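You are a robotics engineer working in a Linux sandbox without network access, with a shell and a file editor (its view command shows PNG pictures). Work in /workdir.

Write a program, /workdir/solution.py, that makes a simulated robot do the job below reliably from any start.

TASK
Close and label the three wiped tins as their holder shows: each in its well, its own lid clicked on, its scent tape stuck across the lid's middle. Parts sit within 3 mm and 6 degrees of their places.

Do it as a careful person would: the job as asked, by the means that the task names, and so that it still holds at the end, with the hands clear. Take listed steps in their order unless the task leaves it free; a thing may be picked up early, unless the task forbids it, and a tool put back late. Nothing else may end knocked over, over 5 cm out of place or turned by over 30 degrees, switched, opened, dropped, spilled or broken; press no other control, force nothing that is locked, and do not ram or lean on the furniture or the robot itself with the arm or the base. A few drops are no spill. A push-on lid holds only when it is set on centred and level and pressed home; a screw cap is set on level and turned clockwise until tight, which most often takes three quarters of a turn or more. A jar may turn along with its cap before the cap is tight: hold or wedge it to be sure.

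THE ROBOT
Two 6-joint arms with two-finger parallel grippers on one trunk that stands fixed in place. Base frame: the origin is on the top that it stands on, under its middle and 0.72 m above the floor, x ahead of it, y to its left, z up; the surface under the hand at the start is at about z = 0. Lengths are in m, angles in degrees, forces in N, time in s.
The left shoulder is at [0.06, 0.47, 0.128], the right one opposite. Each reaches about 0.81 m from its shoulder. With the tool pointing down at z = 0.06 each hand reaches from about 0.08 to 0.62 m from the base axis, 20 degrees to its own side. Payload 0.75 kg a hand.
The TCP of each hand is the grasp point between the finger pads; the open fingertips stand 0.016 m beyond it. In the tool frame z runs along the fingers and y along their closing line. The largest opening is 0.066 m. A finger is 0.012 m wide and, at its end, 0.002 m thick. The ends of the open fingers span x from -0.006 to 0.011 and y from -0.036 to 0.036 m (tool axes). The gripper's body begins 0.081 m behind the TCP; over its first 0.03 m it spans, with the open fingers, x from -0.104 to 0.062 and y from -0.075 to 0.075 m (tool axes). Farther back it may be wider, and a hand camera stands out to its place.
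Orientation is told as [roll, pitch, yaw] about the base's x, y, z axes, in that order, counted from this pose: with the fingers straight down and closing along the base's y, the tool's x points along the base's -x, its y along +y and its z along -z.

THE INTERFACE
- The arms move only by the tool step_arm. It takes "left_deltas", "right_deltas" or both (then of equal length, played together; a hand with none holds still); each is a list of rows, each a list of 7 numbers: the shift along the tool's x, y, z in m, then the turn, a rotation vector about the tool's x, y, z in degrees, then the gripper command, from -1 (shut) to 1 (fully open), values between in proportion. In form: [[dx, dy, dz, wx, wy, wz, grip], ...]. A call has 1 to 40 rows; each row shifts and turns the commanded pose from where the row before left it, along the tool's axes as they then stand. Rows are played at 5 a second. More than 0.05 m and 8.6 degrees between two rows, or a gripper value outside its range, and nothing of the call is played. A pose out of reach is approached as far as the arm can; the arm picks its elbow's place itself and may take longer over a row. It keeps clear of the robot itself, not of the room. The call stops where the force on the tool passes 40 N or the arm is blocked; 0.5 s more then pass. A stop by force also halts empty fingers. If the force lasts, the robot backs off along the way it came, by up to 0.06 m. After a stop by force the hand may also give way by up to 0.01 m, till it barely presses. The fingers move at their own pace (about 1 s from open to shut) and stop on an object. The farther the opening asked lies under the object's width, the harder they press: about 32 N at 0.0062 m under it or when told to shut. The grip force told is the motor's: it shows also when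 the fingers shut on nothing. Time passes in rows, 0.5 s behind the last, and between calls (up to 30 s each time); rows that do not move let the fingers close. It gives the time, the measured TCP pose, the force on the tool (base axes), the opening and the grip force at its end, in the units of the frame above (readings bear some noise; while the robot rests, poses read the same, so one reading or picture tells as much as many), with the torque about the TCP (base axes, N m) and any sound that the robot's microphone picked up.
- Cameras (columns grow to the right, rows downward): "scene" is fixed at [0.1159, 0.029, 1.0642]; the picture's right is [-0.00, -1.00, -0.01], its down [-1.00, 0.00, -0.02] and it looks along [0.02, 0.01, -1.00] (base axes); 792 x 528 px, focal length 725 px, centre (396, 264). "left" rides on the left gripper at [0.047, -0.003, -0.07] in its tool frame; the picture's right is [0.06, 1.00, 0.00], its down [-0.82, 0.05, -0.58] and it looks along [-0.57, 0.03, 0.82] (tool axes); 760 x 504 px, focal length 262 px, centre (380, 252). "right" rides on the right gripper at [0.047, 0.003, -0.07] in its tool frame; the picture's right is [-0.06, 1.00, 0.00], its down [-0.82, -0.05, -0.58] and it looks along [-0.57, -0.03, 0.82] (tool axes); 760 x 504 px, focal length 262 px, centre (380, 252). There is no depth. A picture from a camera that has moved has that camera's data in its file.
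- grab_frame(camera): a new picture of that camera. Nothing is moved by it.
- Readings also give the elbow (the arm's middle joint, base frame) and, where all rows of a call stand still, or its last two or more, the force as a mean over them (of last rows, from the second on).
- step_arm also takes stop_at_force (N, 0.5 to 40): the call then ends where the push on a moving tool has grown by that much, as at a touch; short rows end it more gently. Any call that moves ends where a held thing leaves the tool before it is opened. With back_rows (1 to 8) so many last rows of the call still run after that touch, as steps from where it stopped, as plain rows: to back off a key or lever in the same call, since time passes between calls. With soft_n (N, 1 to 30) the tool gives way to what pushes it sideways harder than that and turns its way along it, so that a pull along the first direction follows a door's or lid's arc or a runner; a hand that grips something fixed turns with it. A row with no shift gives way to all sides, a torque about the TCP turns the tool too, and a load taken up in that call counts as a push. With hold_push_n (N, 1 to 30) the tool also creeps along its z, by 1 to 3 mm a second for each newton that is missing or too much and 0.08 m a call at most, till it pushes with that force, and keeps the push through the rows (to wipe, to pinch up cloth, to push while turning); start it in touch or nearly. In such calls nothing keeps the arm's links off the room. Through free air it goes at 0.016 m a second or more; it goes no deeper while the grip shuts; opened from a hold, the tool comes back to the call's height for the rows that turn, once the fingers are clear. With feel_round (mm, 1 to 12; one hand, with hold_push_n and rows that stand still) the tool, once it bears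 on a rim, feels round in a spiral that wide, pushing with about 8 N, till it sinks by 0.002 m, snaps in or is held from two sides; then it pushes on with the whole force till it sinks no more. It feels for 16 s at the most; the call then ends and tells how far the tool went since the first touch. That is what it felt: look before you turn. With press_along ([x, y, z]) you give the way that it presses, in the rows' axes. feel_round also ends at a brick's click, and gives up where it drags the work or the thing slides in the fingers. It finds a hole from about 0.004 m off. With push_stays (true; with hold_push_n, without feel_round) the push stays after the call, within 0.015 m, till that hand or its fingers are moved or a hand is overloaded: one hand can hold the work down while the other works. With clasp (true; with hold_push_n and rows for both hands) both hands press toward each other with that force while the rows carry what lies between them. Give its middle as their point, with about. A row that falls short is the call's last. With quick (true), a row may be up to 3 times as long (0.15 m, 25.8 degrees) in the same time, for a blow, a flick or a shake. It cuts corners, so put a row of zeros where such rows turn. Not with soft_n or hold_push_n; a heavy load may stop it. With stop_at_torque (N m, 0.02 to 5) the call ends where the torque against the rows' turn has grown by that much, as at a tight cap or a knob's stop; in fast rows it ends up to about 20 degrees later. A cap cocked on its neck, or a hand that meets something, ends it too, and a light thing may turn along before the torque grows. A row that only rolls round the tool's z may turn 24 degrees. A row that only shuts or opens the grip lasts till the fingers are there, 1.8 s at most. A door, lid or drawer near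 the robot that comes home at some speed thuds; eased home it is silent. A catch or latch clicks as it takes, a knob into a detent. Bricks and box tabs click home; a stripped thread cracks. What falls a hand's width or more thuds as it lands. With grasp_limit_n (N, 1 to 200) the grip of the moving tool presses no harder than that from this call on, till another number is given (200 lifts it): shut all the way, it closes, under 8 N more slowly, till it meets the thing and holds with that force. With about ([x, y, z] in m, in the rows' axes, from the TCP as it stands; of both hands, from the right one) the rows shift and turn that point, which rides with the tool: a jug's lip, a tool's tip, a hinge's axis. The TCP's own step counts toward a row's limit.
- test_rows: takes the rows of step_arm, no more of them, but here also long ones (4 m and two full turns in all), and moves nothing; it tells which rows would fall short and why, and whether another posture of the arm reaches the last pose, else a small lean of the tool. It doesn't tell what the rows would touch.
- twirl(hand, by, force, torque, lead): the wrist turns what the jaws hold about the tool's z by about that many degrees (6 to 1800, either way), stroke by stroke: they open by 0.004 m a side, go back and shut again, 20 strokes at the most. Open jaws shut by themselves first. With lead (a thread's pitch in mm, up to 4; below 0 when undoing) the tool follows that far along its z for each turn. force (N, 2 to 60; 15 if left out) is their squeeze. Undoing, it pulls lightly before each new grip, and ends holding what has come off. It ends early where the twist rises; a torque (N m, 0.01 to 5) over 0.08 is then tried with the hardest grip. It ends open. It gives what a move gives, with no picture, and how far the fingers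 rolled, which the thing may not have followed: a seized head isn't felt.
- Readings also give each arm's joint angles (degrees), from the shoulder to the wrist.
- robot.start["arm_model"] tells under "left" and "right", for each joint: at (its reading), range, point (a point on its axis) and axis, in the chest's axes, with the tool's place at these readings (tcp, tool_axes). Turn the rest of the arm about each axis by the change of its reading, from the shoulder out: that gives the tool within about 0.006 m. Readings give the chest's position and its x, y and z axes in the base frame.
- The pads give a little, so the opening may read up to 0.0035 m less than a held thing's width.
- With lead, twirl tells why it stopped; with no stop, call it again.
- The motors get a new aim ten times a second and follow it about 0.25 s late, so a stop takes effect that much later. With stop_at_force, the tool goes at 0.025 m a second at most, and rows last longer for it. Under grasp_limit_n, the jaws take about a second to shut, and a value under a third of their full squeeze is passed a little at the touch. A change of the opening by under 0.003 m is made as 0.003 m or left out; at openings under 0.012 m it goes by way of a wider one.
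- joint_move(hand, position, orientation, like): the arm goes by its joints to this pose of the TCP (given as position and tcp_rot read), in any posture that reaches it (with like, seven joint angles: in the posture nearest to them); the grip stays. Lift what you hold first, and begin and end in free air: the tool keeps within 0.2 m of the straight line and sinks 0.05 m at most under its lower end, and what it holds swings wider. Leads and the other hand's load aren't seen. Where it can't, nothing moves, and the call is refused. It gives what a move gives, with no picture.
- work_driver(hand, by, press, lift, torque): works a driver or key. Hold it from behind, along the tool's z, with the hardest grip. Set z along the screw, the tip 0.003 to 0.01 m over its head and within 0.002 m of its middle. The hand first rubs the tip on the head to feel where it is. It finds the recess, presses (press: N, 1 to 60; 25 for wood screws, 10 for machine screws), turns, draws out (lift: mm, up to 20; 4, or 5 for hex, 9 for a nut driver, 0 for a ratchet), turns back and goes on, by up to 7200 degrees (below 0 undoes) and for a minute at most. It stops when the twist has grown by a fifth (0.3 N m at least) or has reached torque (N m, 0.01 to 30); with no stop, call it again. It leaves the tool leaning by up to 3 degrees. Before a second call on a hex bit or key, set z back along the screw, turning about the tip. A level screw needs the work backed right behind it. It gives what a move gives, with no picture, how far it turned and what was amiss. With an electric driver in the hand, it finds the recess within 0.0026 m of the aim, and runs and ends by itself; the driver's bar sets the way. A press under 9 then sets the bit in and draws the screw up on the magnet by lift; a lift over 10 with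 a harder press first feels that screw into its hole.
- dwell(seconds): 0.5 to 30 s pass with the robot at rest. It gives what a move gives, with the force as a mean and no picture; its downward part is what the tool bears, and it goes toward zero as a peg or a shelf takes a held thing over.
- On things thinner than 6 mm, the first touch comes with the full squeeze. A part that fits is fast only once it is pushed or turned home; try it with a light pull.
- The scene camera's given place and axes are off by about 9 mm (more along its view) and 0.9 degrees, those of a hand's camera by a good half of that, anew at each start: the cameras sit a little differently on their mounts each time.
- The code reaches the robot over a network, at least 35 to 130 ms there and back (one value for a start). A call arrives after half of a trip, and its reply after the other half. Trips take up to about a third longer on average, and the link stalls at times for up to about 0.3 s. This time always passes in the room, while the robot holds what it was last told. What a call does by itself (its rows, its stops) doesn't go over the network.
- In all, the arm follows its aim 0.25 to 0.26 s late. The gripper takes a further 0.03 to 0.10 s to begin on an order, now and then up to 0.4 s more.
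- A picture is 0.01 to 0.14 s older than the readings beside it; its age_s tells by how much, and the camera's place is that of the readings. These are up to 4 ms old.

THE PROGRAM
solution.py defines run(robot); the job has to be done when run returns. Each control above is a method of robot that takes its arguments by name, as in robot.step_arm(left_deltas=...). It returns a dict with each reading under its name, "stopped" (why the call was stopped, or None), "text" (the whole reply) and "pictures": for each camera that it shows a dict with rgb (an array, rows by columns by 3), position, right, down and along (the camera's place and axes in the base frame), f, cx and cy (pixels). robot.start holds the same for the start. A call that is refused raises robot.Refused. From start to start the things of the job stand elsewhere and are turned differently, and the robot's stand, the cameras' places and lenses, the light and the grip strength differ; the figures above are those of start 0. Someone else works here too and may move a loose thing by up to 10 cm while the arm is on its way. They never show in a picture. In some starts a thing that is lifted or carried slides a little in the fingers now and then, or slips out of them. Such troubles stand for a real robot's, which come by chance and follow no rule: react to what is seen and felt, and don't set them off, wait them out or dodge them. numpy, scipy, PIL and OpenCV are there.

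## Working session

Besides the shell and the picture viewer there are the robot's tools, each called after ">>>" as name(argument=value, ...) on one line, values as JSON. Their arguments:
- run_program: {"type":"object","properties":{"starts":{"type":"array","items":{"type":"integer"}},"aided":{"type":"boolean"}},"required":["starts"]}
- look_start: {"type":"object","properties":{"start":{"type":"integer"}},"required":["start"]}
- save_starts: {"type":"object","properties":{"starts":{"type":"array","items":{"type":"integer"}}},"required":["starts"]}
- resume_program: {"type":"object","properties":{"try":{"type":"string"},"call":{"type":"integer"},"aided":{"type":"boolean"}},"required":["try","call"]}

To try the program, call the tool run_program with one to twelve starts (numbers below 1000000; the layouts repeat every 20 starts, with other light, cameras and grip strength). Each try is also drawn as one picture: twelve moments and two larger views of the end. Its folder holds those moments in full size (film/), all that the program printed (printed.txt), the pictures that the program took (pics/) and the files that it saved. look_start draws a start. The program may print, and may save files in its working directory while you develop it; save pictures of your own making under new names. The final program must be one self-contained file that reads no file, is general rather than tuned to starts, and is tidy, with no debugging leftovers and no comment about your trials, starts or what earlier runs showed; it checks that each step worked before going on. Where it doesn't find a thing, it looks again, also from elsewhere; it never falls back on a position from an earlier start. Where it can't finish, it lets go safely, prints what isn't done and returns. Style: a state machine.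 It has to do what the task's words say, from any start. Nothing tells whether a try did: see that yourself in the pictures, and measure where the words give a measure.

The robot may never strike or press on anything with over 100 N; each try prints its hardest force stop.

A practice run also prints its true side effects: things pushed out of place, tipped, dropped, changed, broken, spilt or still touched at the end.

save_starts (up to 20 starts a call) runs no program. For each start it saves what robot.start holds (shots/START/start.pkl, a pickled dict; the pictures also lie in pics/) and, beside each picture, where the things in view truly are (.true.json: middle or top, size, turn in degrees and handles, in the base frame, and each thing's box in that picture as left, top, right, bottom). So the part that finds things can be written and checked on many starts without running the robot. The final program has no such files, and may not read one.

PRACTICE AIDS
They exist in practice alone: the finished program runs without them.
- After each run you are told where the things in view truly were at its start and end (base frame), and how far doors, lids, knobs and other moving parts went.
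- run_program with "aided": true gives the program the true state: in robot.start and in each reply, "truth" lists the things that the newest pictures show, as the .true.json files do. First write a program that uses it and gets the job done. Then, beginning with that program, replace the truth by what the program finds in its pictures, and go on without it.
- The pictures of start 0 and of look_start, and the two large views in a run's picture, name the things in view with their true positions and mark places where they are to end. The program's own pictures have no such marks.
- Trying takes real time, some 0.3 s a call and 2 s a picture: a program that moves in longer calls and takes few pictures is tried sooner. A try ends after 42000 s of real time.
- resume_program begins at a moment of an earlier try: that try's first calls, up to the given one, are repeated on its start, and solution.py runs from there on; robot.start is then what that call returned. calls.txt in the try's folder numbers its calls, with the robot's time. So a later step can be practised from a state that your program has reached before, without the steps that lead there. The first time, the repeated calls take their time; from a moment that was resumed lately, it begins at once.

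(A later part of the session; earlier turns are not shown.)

```bash
cd /workdir && cat src/p3*.py src/p4*.py
```

```text
# ---------------------------------------------------------------- what is believed

class Belief:
    """An extended Kalman filter over each arm's errors and each thing's place (x, y, z, yaw in degrees).

    An arm's errors are six joint offsets, a shift of its base, and a twist of its tool.
    """
    ARM_SIGMA = np.r_[np.radians([1.5, 0.4, 0.4, 3, 3, 3]), 0.01, 0.01, 0.002, [0.0007] * 3, np.radians([0.25] * 3)]
    ARM_DRIFT = np.r_[np.radians([0.03] * 6), [0.0001] * 3, [0.00002] * 3, np.radians([0.01] * 3)]

    def __init__(self):
        self.mean, self.covariance, self.index = np.zeros(0), np.zeros((0, 0)), {}

    def __getitem__(self, name):
        return self.mean[self.index[name]]

    def set(self, name, mean, sigma):
        if name not in self.index:
            self.index[name] = np.arange(len(mean)) + len(self.mean)
            self.mean, self.covariance = np.pad(self.mean, (0, len(mean))), np.pad(self.covariance, (0, len(mean)))
        own = self.index[name]
        self.mean[own] = mean
        self.covariance[own, :] = self.covariance[:, own] = 0
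        self.covariance[own, own] = np.square(sigma)

    def put(self, name, pose, shift, height, yaw=10.0):
        self.set(name, [*pose.p, pose.yaw], [shift, shift, height, yaw])

    def loosen(self, name, sigma):
        self.covariance[self.index[name], self.index[name]] += np.square(sigma)

    def pose(self, name):
        return flat(*self[name])

    def update(self, view, name, seen, information):
        """Take in that a hand's view shows the thing at that pose, unless that is too surprising."""
        arm, own = view.arm, np.r_[self.index[view.arm.side], self.index[name]]

        def miss(state):
            camera = arm.true_pose(view.q, state[:-4]) @ arm.mount
            return (view.camera @ camera.inverse() @ flat(*state[-4:])).twist_to(seen)

        mean = self.mean
        for _ in range(3):
            error = miss(mean[own])
            H = np.array([error - miss(mean[own] + step) for step in 1e-6 * np.eye(len(own))]).T / 1e-6
            error = error + H @ (mean - self.mean)[own]
            cross = self.covariance[:, own] @ H.T
            weight = np.linalg.solve(np.eye(6) + information @ H @ cross[own], information)
            mean = self.mean + cross @ weight @ error
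        self.surprise = float(np.sqrt(max(error @ weight @ error, 0)))
        if self.surprise > 6:
            return False
        covariance = self.covariance - cross @ weight @ cross.T
        self.mean, self.covariance = mean, (covariance + covariance.T) / 2
        view.camera = arm.true_pose(view.q, self[arm.side]) @ arm.mount
        return True


# ---------------------------------------------------------------- an arm

class Arm:
    """Moves a hand to true poses. It plans in the joints, and leads each joint by what its friction and load hold back."""

    def __init__(self, robot, side, belief):
        self.robot, self.side, self.belief = robot, side, belief
        self.chain = Chain(robot.start["arm_model"][side], np.array(robot.start["chest position"]))
        belief.set(side, np.zeros(len(Belief.ARM_SIGMA)), Belief.ARM_SIGMA)
        self.other, self.mount, self.opening, self.snapped = None, None, OPEN, False
        self.more_sag, self.more_friction = np.zeros(6), np.zeros(6)
        self.take(robot.start)
        self.aim, self.anchored = self.q + self.lead(self.q, 0), False

    def take(self, reply):
        """Keep the readings of a reply."""
        self.reply = reply
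        self.read = Pose(reply[self.side + "_position"], about("xyz", reply[self.side + "_tcp_rot"]) @ DOWNWARD)
        self.q = self.chain.inverse(self.read, np.radians(reply[self.side + "_joint angles"])[self.chain.used])[0]
        self.width = reply[self.side + "_width"]
        self.snapped |= "snap" in reply["text"]

    def true_pose(self, q, errors):
        return self.chain.forward(q + errors[:6])[0].shifted(errors[6:9]) @ Pose().twisted(errors[9:])

    @property
    def pose(self):
        return self.true_pose(self.q, self.belief[self.side])

    def facing(self, point):
        """A level frame at the point, with its x away from the shoulder.

        Moves in its xz plane are the truest: they leave the arm's turning joints at rest.
        """
        x, y, _ = point - self.chain.points[0]
        return flat(*point, np.degrees(np.arctan2(y, x)))

    def joints_for(self, goal, near):
        """The joint readings at which the TCP truly has that pose; None if it is out of reach."""
        errors = self.belief[self.side]
        q, miss = self.chain.inverse((goal @ Pose().twisted(errors[9:]).inverse()).shifted(-errors[6:9]), near + errors[:6])
        q = q - errors[:6]
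        margin = np.radians([2, 2, 8, 2, 2, 2])
        return q if miss < 1e-4 and np.all((q > self.chain.limits[0] + margin) & (q < self.chain.limits[1] - margin)) else None

    def lead(self, q, way):
        """How far a command must lie beyond the joints; way is +1 or -1 for those that move, 0 for those that rest."""
        tcp, J, points = self.chain.forward(q)
        lever = np.cross(J[3:, 1], points[4] - points[1] + 0.3 * (tcp.p - points[4]))[2]
        sag = np.radians([0, 0.17 + 3.2 * lever, -0.38, 0, -0.05, 0])
        friction = np.radians([0.14, 0.07 + 2.22 * abs(lever), 0.36, 0.15, 0.2, 0.19])
        return sag + self.more_sag + (friction + self.more_friction) * way

    def rows_to(self, aims, longer=1):
        """The rows of step_arm that take the command through these joints."""
        rows, here = [], self.chain.forward(self.aim)[0]
        for aim in aims:
            there = self.chain.forward(aim)[0]
            twist = here.twist_to(there)
            count = int(max(norm(twist[:3]) / 0.049, np.degrees(norm(twist[3:])) / 8.4) / longer) + 1
            for _ in range(count):
                local = np.r_[twist[:3] @ here.R, np.degrees(twist[3:] @ here.R)] / count
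                rows.append([*map(float, local), 2 * self.opening / OPEN - 1])
                here = here.twisted(twist / count)
        return rows

    def play(self, aims):
        """Send the command through these joints; tell whether it got through."""
        rows = self.rows_to(aims)
        for first in range(0, len(rows), 40):
            reply = self.robot.step_arm(**{self.side + "_deltas": rows[first:first + 40]})
            for arm in (self, self.other):
                arm.take(reply)
                if reply["stopped"]:      # the robot then commands both hands to where they are
                    arm.aim, arm.anchored = arm.q, False
            if reply["stopped"]:
                return False
        self.aim = aims[-1]
        return True

    def legs(self, goals, pace):
        """For each goal the joints along the straight line to it, pace metres apart."""
        legs, q, here = [], self.q, self.pose
        for goal in goals:
            twist = here.twist_to(goal)
            count = int(max(norm(twist[:3]), 0.3 * norm(twist[3:])) / pace) + 1
            legs.append([])
            for step in range(1, count + 1):
                q = self.joints_for(here.twisted(twist * step / count), q)
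                if q is None:
                    raise Trouble(f"the {self.side} hand can't reach {goal.p.round(2).tolist()}")
                legs[-1].append(q)
            here = goal
        return legs

    def path(self, goals, pace):
        return [q for leg in self.legs(goals, pace) for q in leg]

    def reaches(self, *goals):
        """Whether the hand can go through these poses without meeting the robot's own body."""
        try:
            rows = self.rows_to([q + self.lead(q, 0) for q in self.path(goals, 0.08)], longer=3)
            return "fall short" not in self.robot.test_rows(**{self.side + "_deltas": rows})["text"]
        except (Trouble, self.robot.Refused):
            return False

    def strain(self, q):
        """How near a posture comes to the trunk, to the wrist's singularity, to full stretch and to the joints' limits."""
        tcp, _, points = self.chain.forward(q)
        links = [points[3] + share * (points[4] - points[3]) for share in (0, 0.5, 1)]
        body = tcp([(x, 0, z) for x, z in ((0, -0.15), (0, -0.1), (-0.07, -0.11), (0.03, -0.1))])
        trunk = min(norm(point[:2]) for point in [*links, *body])
        wrist, elbow, room = np.degrees([abs(q[4]), q[2], abs(q - self.chain.limits).min()])
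        return 200 * max(0.115 - trunk, 0) + 0.2 * max(22 - wrist, 0) + 0.004 * max(45 - elbow, 0) ** 2 + 0.1 * max(7 - room, 0)

    def awkwardness(self, goals):
        """The mean of the worst strain on the way and the worst at the goals; infinite if they are out of reach."""
        try:
            strains = [[self.strain(q) for q in leg] for leg in self.legs(goals, 0.06)]
        except Trouble:
            return np.inf
        return (max(map(max, strains)) + max(leg[-1] for leg in strains)) / 2

    def easiest(self, ways, goals, cost):
        """The way that is least awkward and costly, of those whose goals the hand can go through."""
        for total, way in sorted((self.awkwardness(goals(*way)) + cost(*way), way) for way in ways):
            if total < np.inf and self.reaches(*goals(*way)):
                return way
        raise Trouble(f"the {self.side} hand finds no way to its work")

    def move(self, *goals, pace=0.03, learn=False):
        """Go along straight lines through the goals, pace metres a row; in free air, learn from what the joints miss."""
        aims, at, way = [], self.q, np.zeros(6)
        for q in self.path(goals, pace):
            moving = abs(q - at) > np.radians(0.06)
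            way, at = np.where(moving, np.sign(q - at), way), np.where(moving, q, at)
            aims.append(q + self.lead(q, way))
        if not self.play(aims + aims[-1:]):
            raise Trouble(f"the {self.side} hand was stopped: {self.reply['stopped']}")
        if learn:
            miss = (q - self.q) * abs(way)
            self.more_sag = np.clip(self.more_sag + 0.35 * miss, -0.012, 0.012)
            self.more_friction = np.clip(self.more_friction + 0.12 * miss * way, -0.002, 0.006)

    def travel(self, *goals):
        """Move through free air, and check the arrival: the robot may cut a command short to keep clear of itself."""
        for _ in range(2):
            self.move(*goals)
            if norm(self.pose.p - goals[-1].p) < 0.01:
                return
            self.aim, goals = self.q + self.lead(self.q, 0), goals[-1:]
            self.anchor()
        raise Trouble(f"the {self.side} hand doesn't get to {goals[0].p.round(2).tolist()}")

    def park(self, out=0.42):
        """Go to the side, turning the hand the way that the wrist's limits allow."""
        self.rise(CLEAR)
        goal = hand_at((0.24, out if self.side == "left" else -out, 0.2), DOWNWARD)
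        halfway = self.chain.forward((self.q + self.chain.inverse(goal, self.chain.rest)[0]) / 2)[0]
        self.travel(Pose((self.pose.p + goal.p) / 2, halfway.R), goal)

    def settle(self, goal, within=0.0006):
        """Correct the hand's place until it is within so many metres of the goal."""
        for _ in range(6):
            miss = self.pose.twist_to(goal)
            if norm(miss[:3]) < within and norm(miss[3:]) < 20 * within:
                return
            self.move(goal, pace=0.015, learn=True)
        if norm(self.pose.p - goal.p) > 8 * within:
            self.more_sag, self.more_friction, self.anchored = np.zeros(6), np.zeros(6), False
            raise Trouble(f"something keeps the {self.side} hand from {goal.p.round(2).tolist()}")

    def rise(self, height):
        """Go straight up until the fingertips are that high."""
        lift = height - self.pose(TIP)[2]
        if lift > 0.003:
            self.move(self.pose.shifted(UP * min(lift, 0.015)), pace=0.008)
        if lift > 0.018:
            self.move(self.pose.shifted(UP * (lift - 0.015)))
        if not self.anchored:
            self.anchor()

    def grip(self, opening):
        self.opening = opening
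        self.play([self.aim] * 4)

    def anchor(self):
        """In free air, make the command known again after the robot has changed it."""
        aim = self.q + self.lead(self.q, 0)
        goal = self.chain.forward(aim)[0]
        angles = Rotation.from_matrix(goal.R @ DOWNWARD).as_euler("xyz", degrees=True)
        try:
            self.take(self.robot.joint_move(hand=self.side, position=goal.p.tolist(), orientation=angles.tolist(),
                                            like=self.reply[self.side + "_joint angles"]))
            self.aim, self.anchored = aim, not self.reply["stopped"]
        except self.robot.Refused:
            self.anchored = False
# ---------------------------------------------------------------- finding the things

LOOK_MIDDLE = Pose((0.004, 0, 0))      # a tape's look is the plan view of the part that the fingers leave in sight
LOOK_HALF, LOOK_STEP = (0.019, 0.008), 0.0005


class HandView(View):
    """A new picture of a hand's camera."""

    def __init__(self, arm):
        self.picture = arm.robot.grab_frame(camera=arm.side)["pictures"][arm.side]
        super().__init__(self.picture)
        self.arm, self.q, self.width = arm, arm.q, arm.width
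        arm.belief.loosen(arm.side, Belief.ARM_DRIFT)
        if arm.mount:
            self.place()

    def place(self):
        """Put the camera where it is believed to have been, and mask the fingers."""
        tcp = self.arm.true_pose(self.q, self.arm.belief[self.arm.side])
        self.camera = tcp @ self.arm.mount
        for side in (-1, 1):
            self.hide(tcp(finger_body(side, self.width)), 4)


class Scene:
    """Finds the things and keeps the belief about them. A tin, lid or tape is named by its kind and its well's number."""

    def __init__(self, robot, belief, left, right):
        self.robot, self.belief, self.left, self.right = robot, belief, left, right
        self.filled, self.on_block = set(), {0, 1, 2}
        self.colours, self.words, self.tape_looks = {}, {}, {}

    def look_down(self, arm, spot, height, axes=DOWNWARD):
        """A view of a spot from above, with the fingertips that high; the hand leans as far as the reach calls for."""
        tips = np.array([np.clip(spot[0] + 0.02, 0.16, 0.38), spot[1], height])
        outward = (tips - arm.chain.points[1]) * (1, 1, 0)
        outward /= norm(outward)
        for lean in np.radians(np.arange(0, 50, 8)):
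            goal = hand_at(tips - outward * 0.1 * np.tan(lean), turn(np.cross(outward, UP) * lean) @ axes)
            if arm.awkwardness([goal]) < 0.2:
                break
        arm.travel(goal)
        return HandView(arm)

    def overhead(self):
        return View(self.robot.grab_frame(camera="scene")["pictures"]["scene"])

    def well(self, number, height):
        return Pose(self.belief.pose("holder")((WELL_X[number], WELL_Y, height - HOLDER_TOP)))

    def clearance(self, hand):
        """How far the body of a gripper at this pose stays from the lids and from the block under the tapes."""
        things = [(self.well(number, LID_TOP).p, PARTS["lid"].radius) for number in range(3)]
        things += [(self.belief.pose(("tape", number))((BLOCK_X, 0, 0)), 0.04) for number in range(3)]
        return min(np.hypot(max(norm((point - top)[:2]) - radius, 0), max(point[2] - top[2], 0))
                   for point in hand(GRIPPER_BODY) for top, radius in things)

    def take_in(self, view, name, fit, shift, share, tilt):
        """Update the belief by a fit; a thing that isn't where it was believed to be is taken to have been moved."""
        information = degraded(fit, view.camera, shift, share, tilt)
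        if self.belief.update(view, name, fit.pose, information):
            return True
        self.belief.loosen(name, (0.1, 0.1, 0, 40))
        return self.belief.update(view, name, fit.pose, information)

    # the holder

    def fit_holder(self, view, pose, sigma, reaches):
        """Fit those of the holder's edges that the tins in its wells don't hide."""
        points, camera = HOLDER_EDGES.points, pose.inverse()(view.camera.p)
        clear = np.ones(len(points), bool)
        for number, height in itertools.product(self.filled, (0, 0.01, 0.02, 0.03)):
            crossing = points + (camera - points) * height / camera[2]
            clear &= np.hypot(crossing[:, 0] - WELL_X[number], crossing[:, 1] - WELL_Y) > 0.032
        return view.fit(HOLDER_EDGES[clear], pose, sigma, reaches)

    def search_holder(self, view, guess, reach, yaws, step, unsure):
        """The best fit of the holder within reach of the guess, or None."""
        to_legend, fits = Pose((0, DOT_Y, 0)), []
        for _, legend in search_plan(view, legend_template(step), guess @ to_legend, reach, yaws, step, 3):
            pose = legend @ to_legend.inverse()
            pixels = max(4, 3 * step / view.pixel_size(pose.p))
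            sigma = spread(0.03, 0.03, 5, 8) if unsure else spread(0.01, 0.001, 0.5, 4)
            for scale in (0.93, 1, 1.07) if unsure else (1,):
                start = Pose(view.camera.p + (pose.p - view.camera.p) * scale, pose.R)
                fits.append(self.fit_holder(view, start, sigma, (pixels, 0.7 * pixels, 4, 3, 2)))
        return max((fit for fit in fits if fit.quality > 0.6 and fit.visible > 100), key=lambda fit: fit.agreeing, default=None)

    def find_holder(self):
        fit = self.search_holder(self.overhead(), flat(0.27, 0.05, HOLDER_TOP), 0.3, range(0, 360, 4), 0.004, True)
        if fit:
            ray = fit.pose.p - self.robot.start["pictures"]["scene"]["position"]
            place = fit.pose.p + ray * (HOLDER_TOP - fit.pose.p[2]) / ray[2]
            self.belief.put("holder", flat(*place, fit.pose.yaw), 0.025, 0.0001, 3)
        return fit is not None

    def see_holder(self, view, reach, unsure=False):
        """Measure the holder in a hand's view, searching that far round; unsure says that the camera's pose is rough."""
        believed = self.belief.pose("holder")
        sigma = spread(0.005, 0.005, 2, 2) if unsure else spread(0.005, 0.001, 0.5, 2)
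        fits = [self.fit_holder(view, believed, sigma, reaches) for reaches in ((4, 3, 2), (14, 9, 6, 4, 3, 2))]
        fit = max(fits, key=lambda fit: fit.agreeing)
        if fit.quality < 0.8:
            turns = round(100 * reach) * 4
            other = self.search_holder(view, believed, reach, range(-turns, turns + 1, 4), 0.003, unsure)
            fit = other if other and other.quality > fit.quality else fit
        return fit.quality > 0.6 and fit.visible > 40 and self.take_in(view, "holder", fit, 0.00015, 0.002, 0.2)

    def calibrate(self, arm):
        """Find the hand camera's place on the hand, and the arm's errors, from several views of the holder."""
        side, views, seen = 1 if arm is self.left else -1, [], 0
        stands = [((0.01, 0.04), (0, 8, 0)), ((-0.02, 0.06), (-60, 0, -15)), ((-0.04, 0.02), (0, -15, -10))]
        for height in (0.17, 0.2, 0.15):
            for (x, y), (yaw, pitch, roll) in stands:
                spot = self.belief.pose("holder").p + (x, side * y, 0)
                views.append(self.look_down(arm, spot, height, downward(side * yaw, pitch, side * roll)))
            arm.mount = arm.mount or calibrate_mount([view.picture for view in views], arm.read, arm.width)
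            while arm.mount and views:
                view = views.pop(0)
                view.place()
                seen += self.see_holder(view, 0.06, unsure=True)
            if seen >= 3:
                return
        raise Trouble(f"the {arm.side} camera doesn't make out its fingers and the holder")

    def read_legend(self):
        """Note the colour and the word that the holder shows for each well."""
        for number, x in enumerate(WELL_X):
            for yaw in (0, -45, 45):
                view = self.look_down(self.left, self.belief.pose("holder")((x, DOT_Y, 0)), 0.1, downward(yaw))
                if self.see_holder(view, 0.12):
                    dot, word = (self.belief.pose("holder") @ Pose((x + along, DOT_Y, 0)) for along in (DOT_X, 0.0125))
                    if view.plan(word, 0.04, 0.01, 0.002)[1].all():
                        self.colours["dot", number] = colour_at([view], dot, 0.005)
                        self.words[number] = word_at(view, word, 0.0285, 0.0105)
                        break
            else:
                raise Trouble("the holder's legend can't be read")

    # tins and lids

    def scan(self, centre):
        """Nine views of the region round a point."""
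        shifts = [(x, y * way) for x, way in ((-0.07, 1), (-0.01, -1), (0.05, 1)) for y in (-0.09, 0, 0.09)]
        return [self.look_down(self.left, np.add(centre[:2], shift), 0.16) for shift in shifts]

    def rounds_in(self, views, kind, centre, floors):
        """Score, pose and colour of the tins or lids that three of the views agree on."""
        found, part = [], PARTS[kind]
        for floor in floors:
            frame = flat(*centre[:2], floor + part.height)
            scores = np.array([cv2.dilate(ring_scores(view, frame, part.ring, 0.2, 0.001), np.ones((3, 3))) for view in views])
            for score, place in peaks_of(cv2.GaussianBlur(np.sort(scores, 0)[-3:].mean(0), (0, 0), 1), 14, 10):
                pose, (column, row) = frame @ Pose((*place * 0.001, 0)), place.astype(int) + len(scores[0]) // 2
                best = [views[i] for i in np.argsort(scores[:, row, column])[-3:]]
                fits = [view.fit(part.ring, pose, spread(0.002, 0.001, 0.7, 1), (3, 2, 2)) for view in best]
                found.append(((score + np.mean([fit.agreeing / max(fit.visible, 45) for fit in fits])) / 2, pose))
        return [(score, pose, colour_at(views, pose, 0.014)) for score, pose in best_apart(found, 6, 0.03) if score > 0.45]

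    def find_tins_and_lids(self):
        """Find three tins and three lids that stand together, and match their colours with the legend's."""
        dots = np.array([self.colours["dot", number] for number in range(3)])

        def merit(three):
            scores, poses, colours = zip(*three)
            places, off = np.array([pose.p for pose in poses]), np.array(colours) - dots
            return sum(scores) - 2 * norm(places - places.mean(0)) - 0.5 * norm(off - off.mean(0))

        for centre in ((0.28, 0.39), (0.24, 0.3), (0.3, 0.5), (0.3, 0.15)):
            views = self.scan(centre)
            for kind in PARTS:
                found = self.rounds_in(views, kind, centre, (TRAY_FLOOR, 0))
                three = max(itertools.permutations(found, 3), key=merit, default=None)
                if three and merit(three) > 1 and (kind, 0) not in self.colours:
                    for number, (_, pose, colour) in enumerate(three):
                        self.belief.put((kind, number), pose, 0.003, 0.001)
                        self.colours[kind, number] = colour
            if all((kind, 0) in self.colours for kind in PARTS):
                return
        raise Trouble("three tins and three lids of the legend's colours aren't to be found")

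    def find_again(self, name):
        """Search for a tin or lid that was moved or fell."""
        kind, last = name[0], self.belief.pose(name).p
        others = [self.belief.pose((kind, number)).p for number in range(3) if number != name[1]]
        floors = (0, TRAY_FLOOR, WELL_FLOOR, 0.016, HOLDER_TOP, 0.028, 0.034, 0.04, 0.046)
        for centre in (last, (0.28, 0.39), self.belief.pose("holder").p, (0.2, 0.25)):
            found = [(score - 4 * max(norm((pose.p - last)[:2]) - 0.12, 0) - 0.1 * norm(colour - self.colours[name]), pose)
                     for score, pose, colour in self.rounds_in(self.scan(centre), kind, centre, floors)
                     if all(norm((pose.p - other)[:2]) > 0.02 for other in others)]
            for score, pose in best_apart(found, 1, 0):
                if score > 0.45:
                    return self.belief.put(name, pose, 0.003, 0.002)
        raise Trouble(f"the {kind} isn't to be found")

    def see_round(self, view, name, reach):
        """Measure a tin or lid within reach of its believed place; the fit, or None if it isn't there."""
        ring, believed = PARTS[name[0]].ring, Pose(self.belief.pose(name).p)
        (score, best), *others = peaks_of(ring_scores(view, believed, ring, reach, 0.0007), 2, 3)
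        places = [best, np.zeros(2)] + [place for other, place in others if other > score - 0.1]
        fit = max((fit_ring(view, ring, believed.shifted((*place * 0.0007, 0))) for place in places), key=lambda fit: fit.quality)
        return fit if score > 0.4 and fit.quality > 0.45 and self.take_in(view, name, fit, 0.0002, 0.01, 30) else None

    def see_in_well(self, view, name, height, unsure=0.0005):
        """Measure a tin or lid that should be at that height in its well; the fit, or None if it isn't there."""
        self.belief.put(name, self.well(name[1], height), 0.003, unsure)
        return self.see_round(view, name, 0.008)

    def see_held(self, view, kind, held):
        """The pose in the hand of the tin or lid that was last seen to have this one; None if it is gone."""
        ring, camera, view.camera = PARTS[kind].ring, view.camera, view.arm.mount
        starts = [held.shifted(UP * slide) for slide in (-0.003, 0, 0.003, 0.006)]
        starts = [start @ Pose((*peaks_of(ring_scores(view, start, ring, 0.012, 0.0007), 1, 3)[0][1] * 0.0007, 0)) for start in starts]
        sigma = np.r_[0.004, 0.001, 0.002, np.radians([1, 4, 1])]
        fit = max((view.fit(ring, start, sigma, (6, 4, 3, 2), held) for start in starts), key=lambda fit: fit.agreeing)
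        view.camera = camera
        return fit.pose if fit.quality > 0.35 else None

    # tapes

    def find_tapes(self, numbers):
        """Find the tapes for these wells on the block, and tell them apart by their words."""
        def tapes_in(view, spot, reach, step):
            return search_plan(view, tape_template(step), flat(*spot[:2], BLOCK_TOP), reach, range(-60, 61, 10), step, 6)

        spots = [pose.p for _, pose in tapes_in(self.overhead(), (0.25, -0.12), 0.28, 0.0015)]
        middle = np.median(spots[:len(numbers)], 0)
        for spot in [middle + (ahead, 0, 0) for ahead in (0, 0.035, -0.035)] + spots:
            view = self.look_down(self.right, spot, 0.15)
            fits = [view.fit(TAPE_EDGES, pose, spread(0.004, 0.002, 1, 6), (5, 3, 2))
                    for score, pose in tapes_in(view, spot, 0.13, 0.001) if score > 0.7]
            tapes = [(fit, word_at(view, fit.pose, 0.0225, 0.0075)) for fit in fits if fit.quality > 0.6 and fit.visible > 90]
            matches = itertools.permutations(tapes, len(numbers))
            best = max(matches, default=(), key=lambda match: sum(
                word_likeness(self.words[number], word) for number, (_, word) in zip(numbers, match)))
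            for number, (fit, word) in zip(numbers, best):
                self.belief.put(("tape", number), flat(*fit.pose.p[:2], BLOCK_TOP, fit.pose.yaw), 0.005, 0.0003, 3)
                self.take_in(view, ("tape", number), fit, 0.0002, 0.01, 3)
                self.words[number] = word
                self.tape_looks["tape", number] = shade_and_warmth(view.plan(fit.pose @ LOOK_MIDDLE, *LOOK_HALF, LOOK_STEP)[0])
            if best:
                return
        raise Trouble("the tapes aren't to be found")

    def see_tape(self, view, name, reaches):
        """Measure a tape on the block, and check that it looks more like this tape than like the others."""
        fit = view.fit(TAPE_EDGES, self.belief.pose(name), spread(0.006, 0.001, 0.5, 4), reaches)
        likeness = {other: search_plan(view, look, fit.pose @ LOOK_MIDDLE, 0.002, [0], LOOK_STEP)[0][0]
                    for other, look in self.tape_looks.items()}
        return fit.quality > 0.6 and max(likeness, key=likeness.get) == name and self.take_in(view, name, fit, 0.0002, 0.01, 3)

    def track_tape(self, view, name, guess, sigma):
        """The pose of a tape that has left the block, by its look and its free edges; None if it isn't near the guess."""
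        score, pose = search_plan(view, self.tape_looks[name], guess @ LOOK_MIDDLE, 0.012, range(-30, 31, 3), LOOK_STEP)[0]
        seen = TAPE_EDGES[TAPE_EDGES.points[:, 0] > -0.012]
        camera, frame = view.camera, pose @ LOOK_MIDDLE.inverse()
        view.camera = frame.inverse() @ camera
        fit = view.fit(seen, Pose(), sigma, (4, 3, 2))
        view.camera = camera
        return frame @ fit.pose if score > 0.5 else None

    def track_bent_tape(self, view, name, profile, laid):
        """How far a tape that bends on the lid lies off its guessed pose; None if it isn't made out.

        This goes by the writing, since a glint in the lid's groove can pass for the tape's end.
        """
        x, y = grid(*LOOK_HALF, LOOK_STEP)
        along, creases = x + LOOK_MIDDLE.p[0], np.linspace(-TAPE_LENGTH / 2, TAPE_LENGTH / 2, 4)
        free = along > creases[1] + 0.002
        points = np.dstack([np.interp(along, creases, profile[:, 0]), y, np.interp(along, creases, profile[:, 2])])[free]
        shifts = np.dstack(np.broadcast_arrays(*grid(0.0048, 0.0048, 0.0003), 0)).reshape(-1, 1, 3) @ laid.R.T
        seen = sample(shade_and_warmth(view.rgb.astype(np.float32))[..., 0], view.project(laid(points) + shifts))
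        scores = standardised(seen) @ standardised(cv2.GaussianBlur(self.tape_looks[name], (0, 0), 1)[free, 0])
        return shifts[scores.argmax(), 0] if scores.max() > 0.6 else None
```

```bash
cd /workdir && sed -n 1,250p src/p5*.py
```

```text
# ---------------------------------------------------------------- the job

TRIES = 5
STEPS = ("tin", "lid", "tape")
WATCH = 0.03, 0.055      # where the left fingertips are while a tape is laid: along it from the lid's middle, and over the lid
CREASE = Pose((-TAPE_LENGTH / 6, 0, 0))      # where a tape that is held by its end bends, from its middle
UNDONE = {"tin": "isn't in its well", "lid": "isn't closed", "tape": "isn't labelled"}


def tape_axes(azimuth, tilt, swing):
    """Tool axes with one finger over the other, pointing down by tilt along the azimuth, and swung in the pads' plane."""
    return about("z", azimuth) @ about("y", tilt - 90) @ about("z", 90) @ DOWNWARD @ about("y", swing)


def pin_axes(azimuth, tilt):
    """Tool axes of the left hand where it faces the right one, leaning the farther away the steeper that is."""
    return about("z", azimuth) @ about("y", max(tilt - 12, 32)) @ about("z", -90) @ DOWNWARD


class Job:
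    """The state machine: each state does one step, checks it, and returns the next state."""

    def __init__(self, robot):
        self.robot, self.belief = robot, Belief()
        self.left, self.right = Arm(robot, "left", self.belief), Arm(robot, "right", self.belief)
        self.left.other, self.right.other = self.right, self.left
        self.scene = Scene(robot, self.belief, self.left, self.right)
        self.done, self.failures = set(), collections.Counter()
        self.name = self.held = self.source = self.swing = self.azimuth = self.tilt = None

    def run(self):
        after_trouble = {self.seat: self.put_back, self.cap: self.put_back, self.peel: self.back_off, self.lay: self.stand_by,
                         self.lower: self.pin, self.pin: self.release, self.release: self.rub, self.rub: self.inspect,
                         self.stand_by: self.stand_by, self.give_back: self.back_off, self.finish: self.report}
        state = self.survey
        while state:
            try:
                state = state()
            except (Trouble, self.robot.Refused) as trouble:
                print(f"{state.__name__}: {trouble}")
                self.failures[self.name] += 1
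                state = after_trouble.get(state, self.withdraw) if self.failures[self.name] < 2 * TRIES else self.report

    # helpers

    def grasp_angles(self, tips):
        """The left hand's yaw and pitch that keep it off the robot's body, and farthest from the other tins and lids."""
        arm = self.left
        others = [(self.belief.pose(name).p, PARTS[name[0]].radius) for name in itertools.product(PARTS, range(3))]
        others = [(top, radius) for top, radius in others if top[2] > tips[2] - 0.003 and norm((top - tips)[:2]) > 0.03]

        def cost(angles):
            gaps, (yaw, pitch) = [0.012], angles
            for top, radius in others:
                depth = max(top[2] - tips[2], 0)
                offset = abs((top - tips) @ about("z", yaw))[:2] - (0.006 + 0.35 * depth, 0.035 + 0.52 * depth)
                gaps.append(norm(np.maximum(offset, 0)) - radius)
            return 0.00004 * abs(yaw + 15) + 0.0008 * pitch - min(gaps)

        with_margin = arm.facing(tips)((-0.006, 0, -0.002))
        for angles in sorted(itertools.product(range(-105, 61, 15), (0, 10, 20)), key=cost):
            if arm.reaches(hand_at(np.r_[tips[:2], TRAVEL], downward(*angles)), hand_at(with_margin, downward(*angles))):
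                return angles
        raise Trouble(f"the {self.name[0]} is out of reach")

    def left_view(self):
        """A view of the left camera; a tin or lid in that hand is measured, and masked."""
        arm, kind = self.left, self.name[0]
        view = HandView(arm)
        if self.held and kind in PARTS:
            held = self.scene.see_held(view, kind, self.held)
            if held is None or arm.width < 2 * PARTS[kind].radius - 0.0045:
                raise Trouble(f"the {kind} has slipped")
            self.held = held
            view.hide(cylinder(arm.pose @ held, PARTS[kind]))
        return view

    def sight_well(self, hand, sighted):
        """Bring the left hand to this pose in the well's frame and sight the well; follow the holder if it was moved."""
        arm = self.left
        for _ in range(3):
            well = self.scene.well(self.name[1], HOLDER_TOP).p
            stands = {lean: arm.facing(well) @ Pose(R=about("y", -lean)) @ hand for lean in range(0, 25, 4)}
            arm.travel(stands[min(stands, key=lambda lean: arm.awkwardness([stands[lean]]) + 0.02 * lean)])
            if sighted(self.left_view()) and norm(self.scene.well(self.name[1], HOLDER_TOP).p - well) < 0.01:
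                return True
            arm.park()
            self.scene.find_holder()
            arm.travel(hand_at(self.belief.pose("holder").p + (0.02, 0, 0.15), DOWNWARD))
            self.scene.see_holder(self.left_view(), 0.12)
        return False

    def again(self, state, why):
        """Repeat a state after a miss that did no harm."""
        self.failures[self.name] += 1
        if self.failures[self.name] >= TRIES:
            raise Trouble(why)
        return state

    def let_go(self):
        self.left.move(self.left.pose)
        self.left.grip(OPEN)
        self.held = None

    # states

    def survey(self):
        for out in (0.42, 0.55, 0.3):
            self.right.park(out)
            self.left.park(out)
            if self.scene.find_holder():
                break
        else:
            raise Trouble("the holder isn't to be found")
        self.scene.calibrate(self.right)
        self.right.park()
        self.scene.calibrate(self.left)
        self.scene.read_legend()
        self.left.rise(0.15)
        self.scene.find_tins_and_lids()
        return self.choose

    def choose(self):
        """Take the next step that is due: all tins, then all lids, then all tapes."""
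        for before, step in zip((None,) + STEPS, STEPS):
            for number in range(3):
                self.name = step, number
                if self.name not in self.done and self.failures[self.name] < TRIES and (not before or (before, number) in self.done):
                    return self.peel if step == "tape" else self.fetch
        return self.finish

    def fetch(self):
        """Take a tin or lid from where it stands."""
        arm, name, part = self.left, self.name, PARTS[self.name[0]]

        def over(height):
            return hand_at(self.belief.pose(name).p + UP * height, downward(yaw, pitch))

        for _ in range(3):
            top = self.belief.pose(name).p
            arm.rise(TRAVEL)
            arm.opening = OPEN
            arm.travel(arm.facing(np.r_[top[:2], TRAVEL]) @ hand_at((0, 0, 0), DOWNWARD))
            yaw, pitch = self.grasp_angles(top - UP * part.grip_depth)
            arm.travel(over(TRAVEL - top[2]), over(0.035))
            if self.scene.see_round(HandView(arm), name, 0.015):
                arm.settle(over(0.008), 0.001)
                if self.scene.see_round(HandView(arm), name, 0.005):
                    break
            arm.rise(TRAVEL)
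            self.scene.find_again(name)
        else:
            raise Trouble(f"the {name[0]} isn't where it was just seen")
        arm.settle(over(0.006), 0.001)
        arm.move(over(-part.grip_depth), pace=0.008)
        arm.settle(over(-part.grip_depth), 0.0008)
        held = arm.pose.inverse() @ flat(*self.belief.pose(name).p, yaw)
        held.p[1] = 0
        arm.grip(2 * part.radius - 0.006)
        if arm.width < 2 * part.radius - 0.0045:
            raise Trouble(f"the fingers found no {name[0]}")
        self.held, self.source = held, arm.pose
        if name[0] == "tin":
            self.scene.filled.discard(name[1])
        arm.rise(CARRY + part.height - part.grip_depth)
        return self.seat if name[0] == "tin" else self.cap

    def seat(self):
        """Lower the held tin into its well."""
        arm, number = self.left, self.name[1]
        if not self.sight_well(Pose((0.045, 0, 0.094)) @ self.held.inverse(), lambda view: self.scene.see_holder(view, 0.02)):
            raise Trouble("the well isn't to be seen")
        seated = arm.facing(self.scene.well(number, TIN_TOP).p)

        def tin(height):
            return seated @ Pose(UP * height) @ self.held.inverse()

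        arm.move(tin(CARRY - WELL_FLOOR), tin(0.022))
        arm.settle(tin(0.016))
        arm.move(tin(-0.003), pace=0.004)
        if (arm.pose @ self.held).p[2] > TIN_TOP + 0.004:
            arm.rise(CARRY + 0.017)
            return self.again(self.seat, "the tin doesn't go into its well")
        self.let_go()
        self.scene.filled.add(number)
        arm.rise(0.075)
        fit = self.scene.see_in_well(HandView(arm), self.name, TIN_TOP)
        if not fit or norm(fit.pose.p - seated.p) > 0.005:
            raise Trouble("the tin doesn't sit in its well")
        self.done.add(self.name)
        return self.choose

    def cap(self):
        """Hook the tilted lid over the tin's near rim, push it against the neck, and let it down level."""
        arm, tin = self.left, ("tin", self.name[1])
        if not self.sight_well(Pose((0.045, 0, 0.082)) @ self.held.inverse(), lambda view: self.scene.see_in_well(view, tin, TIN_TOP)):
            self.done.discard(tin)
            raise Trouble("the tin isn't in its well")
        rim, arm.snapped = arm.facing(self.belief.pose(tin).p), False

        def lid(push, depth, tilt):
            near_edge = rim @ Pose((push - NECK_RADIUS, 0, -depth), about("y", -tilt))
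            return near_edge @ Pose((NECK_RADIUS, 0, PARTS["lid"].height)) @ self.held.inverse()

        arm.move(lid(-0.006, -0.014, 17), lid(-0.006, -0.003, 17), pace=0.015)
        arm.settle(lid(-0.006, -0.002, 17), 0.0007)
        arm.move(lid(-0.005, 0.005, 17), pace=0.003)
        arm.move(lid(0.0015, 0.005, 17), pace=0.002)
        arm.move(lid(0.0015, 0.005, 0), pace=0.008)
        arm.move(lid(0.0003, 0.005, 0), pace=0.002)
        arm.move(Pose(np.r_[arm.pose.p[:2], lid(0, 0.01, 0).p[2]], arm.pose.R), pace=0.002)
        if (arm.pose @ self.held).p[2] > LID_TOP + 0.009:
            arm.rise(CARRY + 0.003)
            return self.again(self.cap, "the lid doesn't go over the tin's rim")
        self.let_go()
        arm.rise(0.075)
        return self.press

    def push_on(self, spot, force):
        """Push on a spot of the lid with shut fingers, harder step by step, until it snaps or the fingers slide."""
        arm, before = self.left, self.left.snapped

        def finger(height):
            return arm.facing(np.r_[spot[:2], LID_TOP]) @ hand_at(UP * height, DOWNWARD)

        arm.move(finger(0.016), pace=0.01)
        arm.settle(finger(0.012), 0.001)
        for depth in np.arange(0, 0.03, 0.003):
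            q = arm.path([finger(-depth)], 0.05)[-1]
            if not arm.play([q + arm.lead(q, np.sign(q - arm.q) * [0, 1, 0, 0, 0, 0])] * 2) or arm.snapped != before:
                break
            if arm.reply["left_contact_force"][2] > force or norm((arm.pose(TIP) - spot)[:2]) > 0.007:
                break
        if arm.anchored:
            arm.move(arm.pose, pace=0.01)
        arm.rise(LID_TOP + 0.018)

    def press(self):
        """Press the lid home in its middle; if it has jammed askew, nudge one side after the other."""
        arm, view = self.left, HandView(self.left)
        self.scene.see_holder(view, 0.02)
        if not self.scene.see_in_well(view, self.name, LID_TOP + 0.002, 0.002):
            raise Trouble("the lid doesn't sit on its tin")
        lid = arm.facing(self.belief.pose(self.name).p)
        arm.grip(0)
        middle = lid((-0.002, 0, 0))
        self.push_on(middle, 20 if arm.snapped else 34)
        for side in lid([(-0.02, 0, 0), (0.012, 0, 0), (-0.002, 0.016, 0), (-0.002, -0.016, 0)]):
            for spot, force in ((side, 20), (middle, 34)):
                if not arm.snapped:
```

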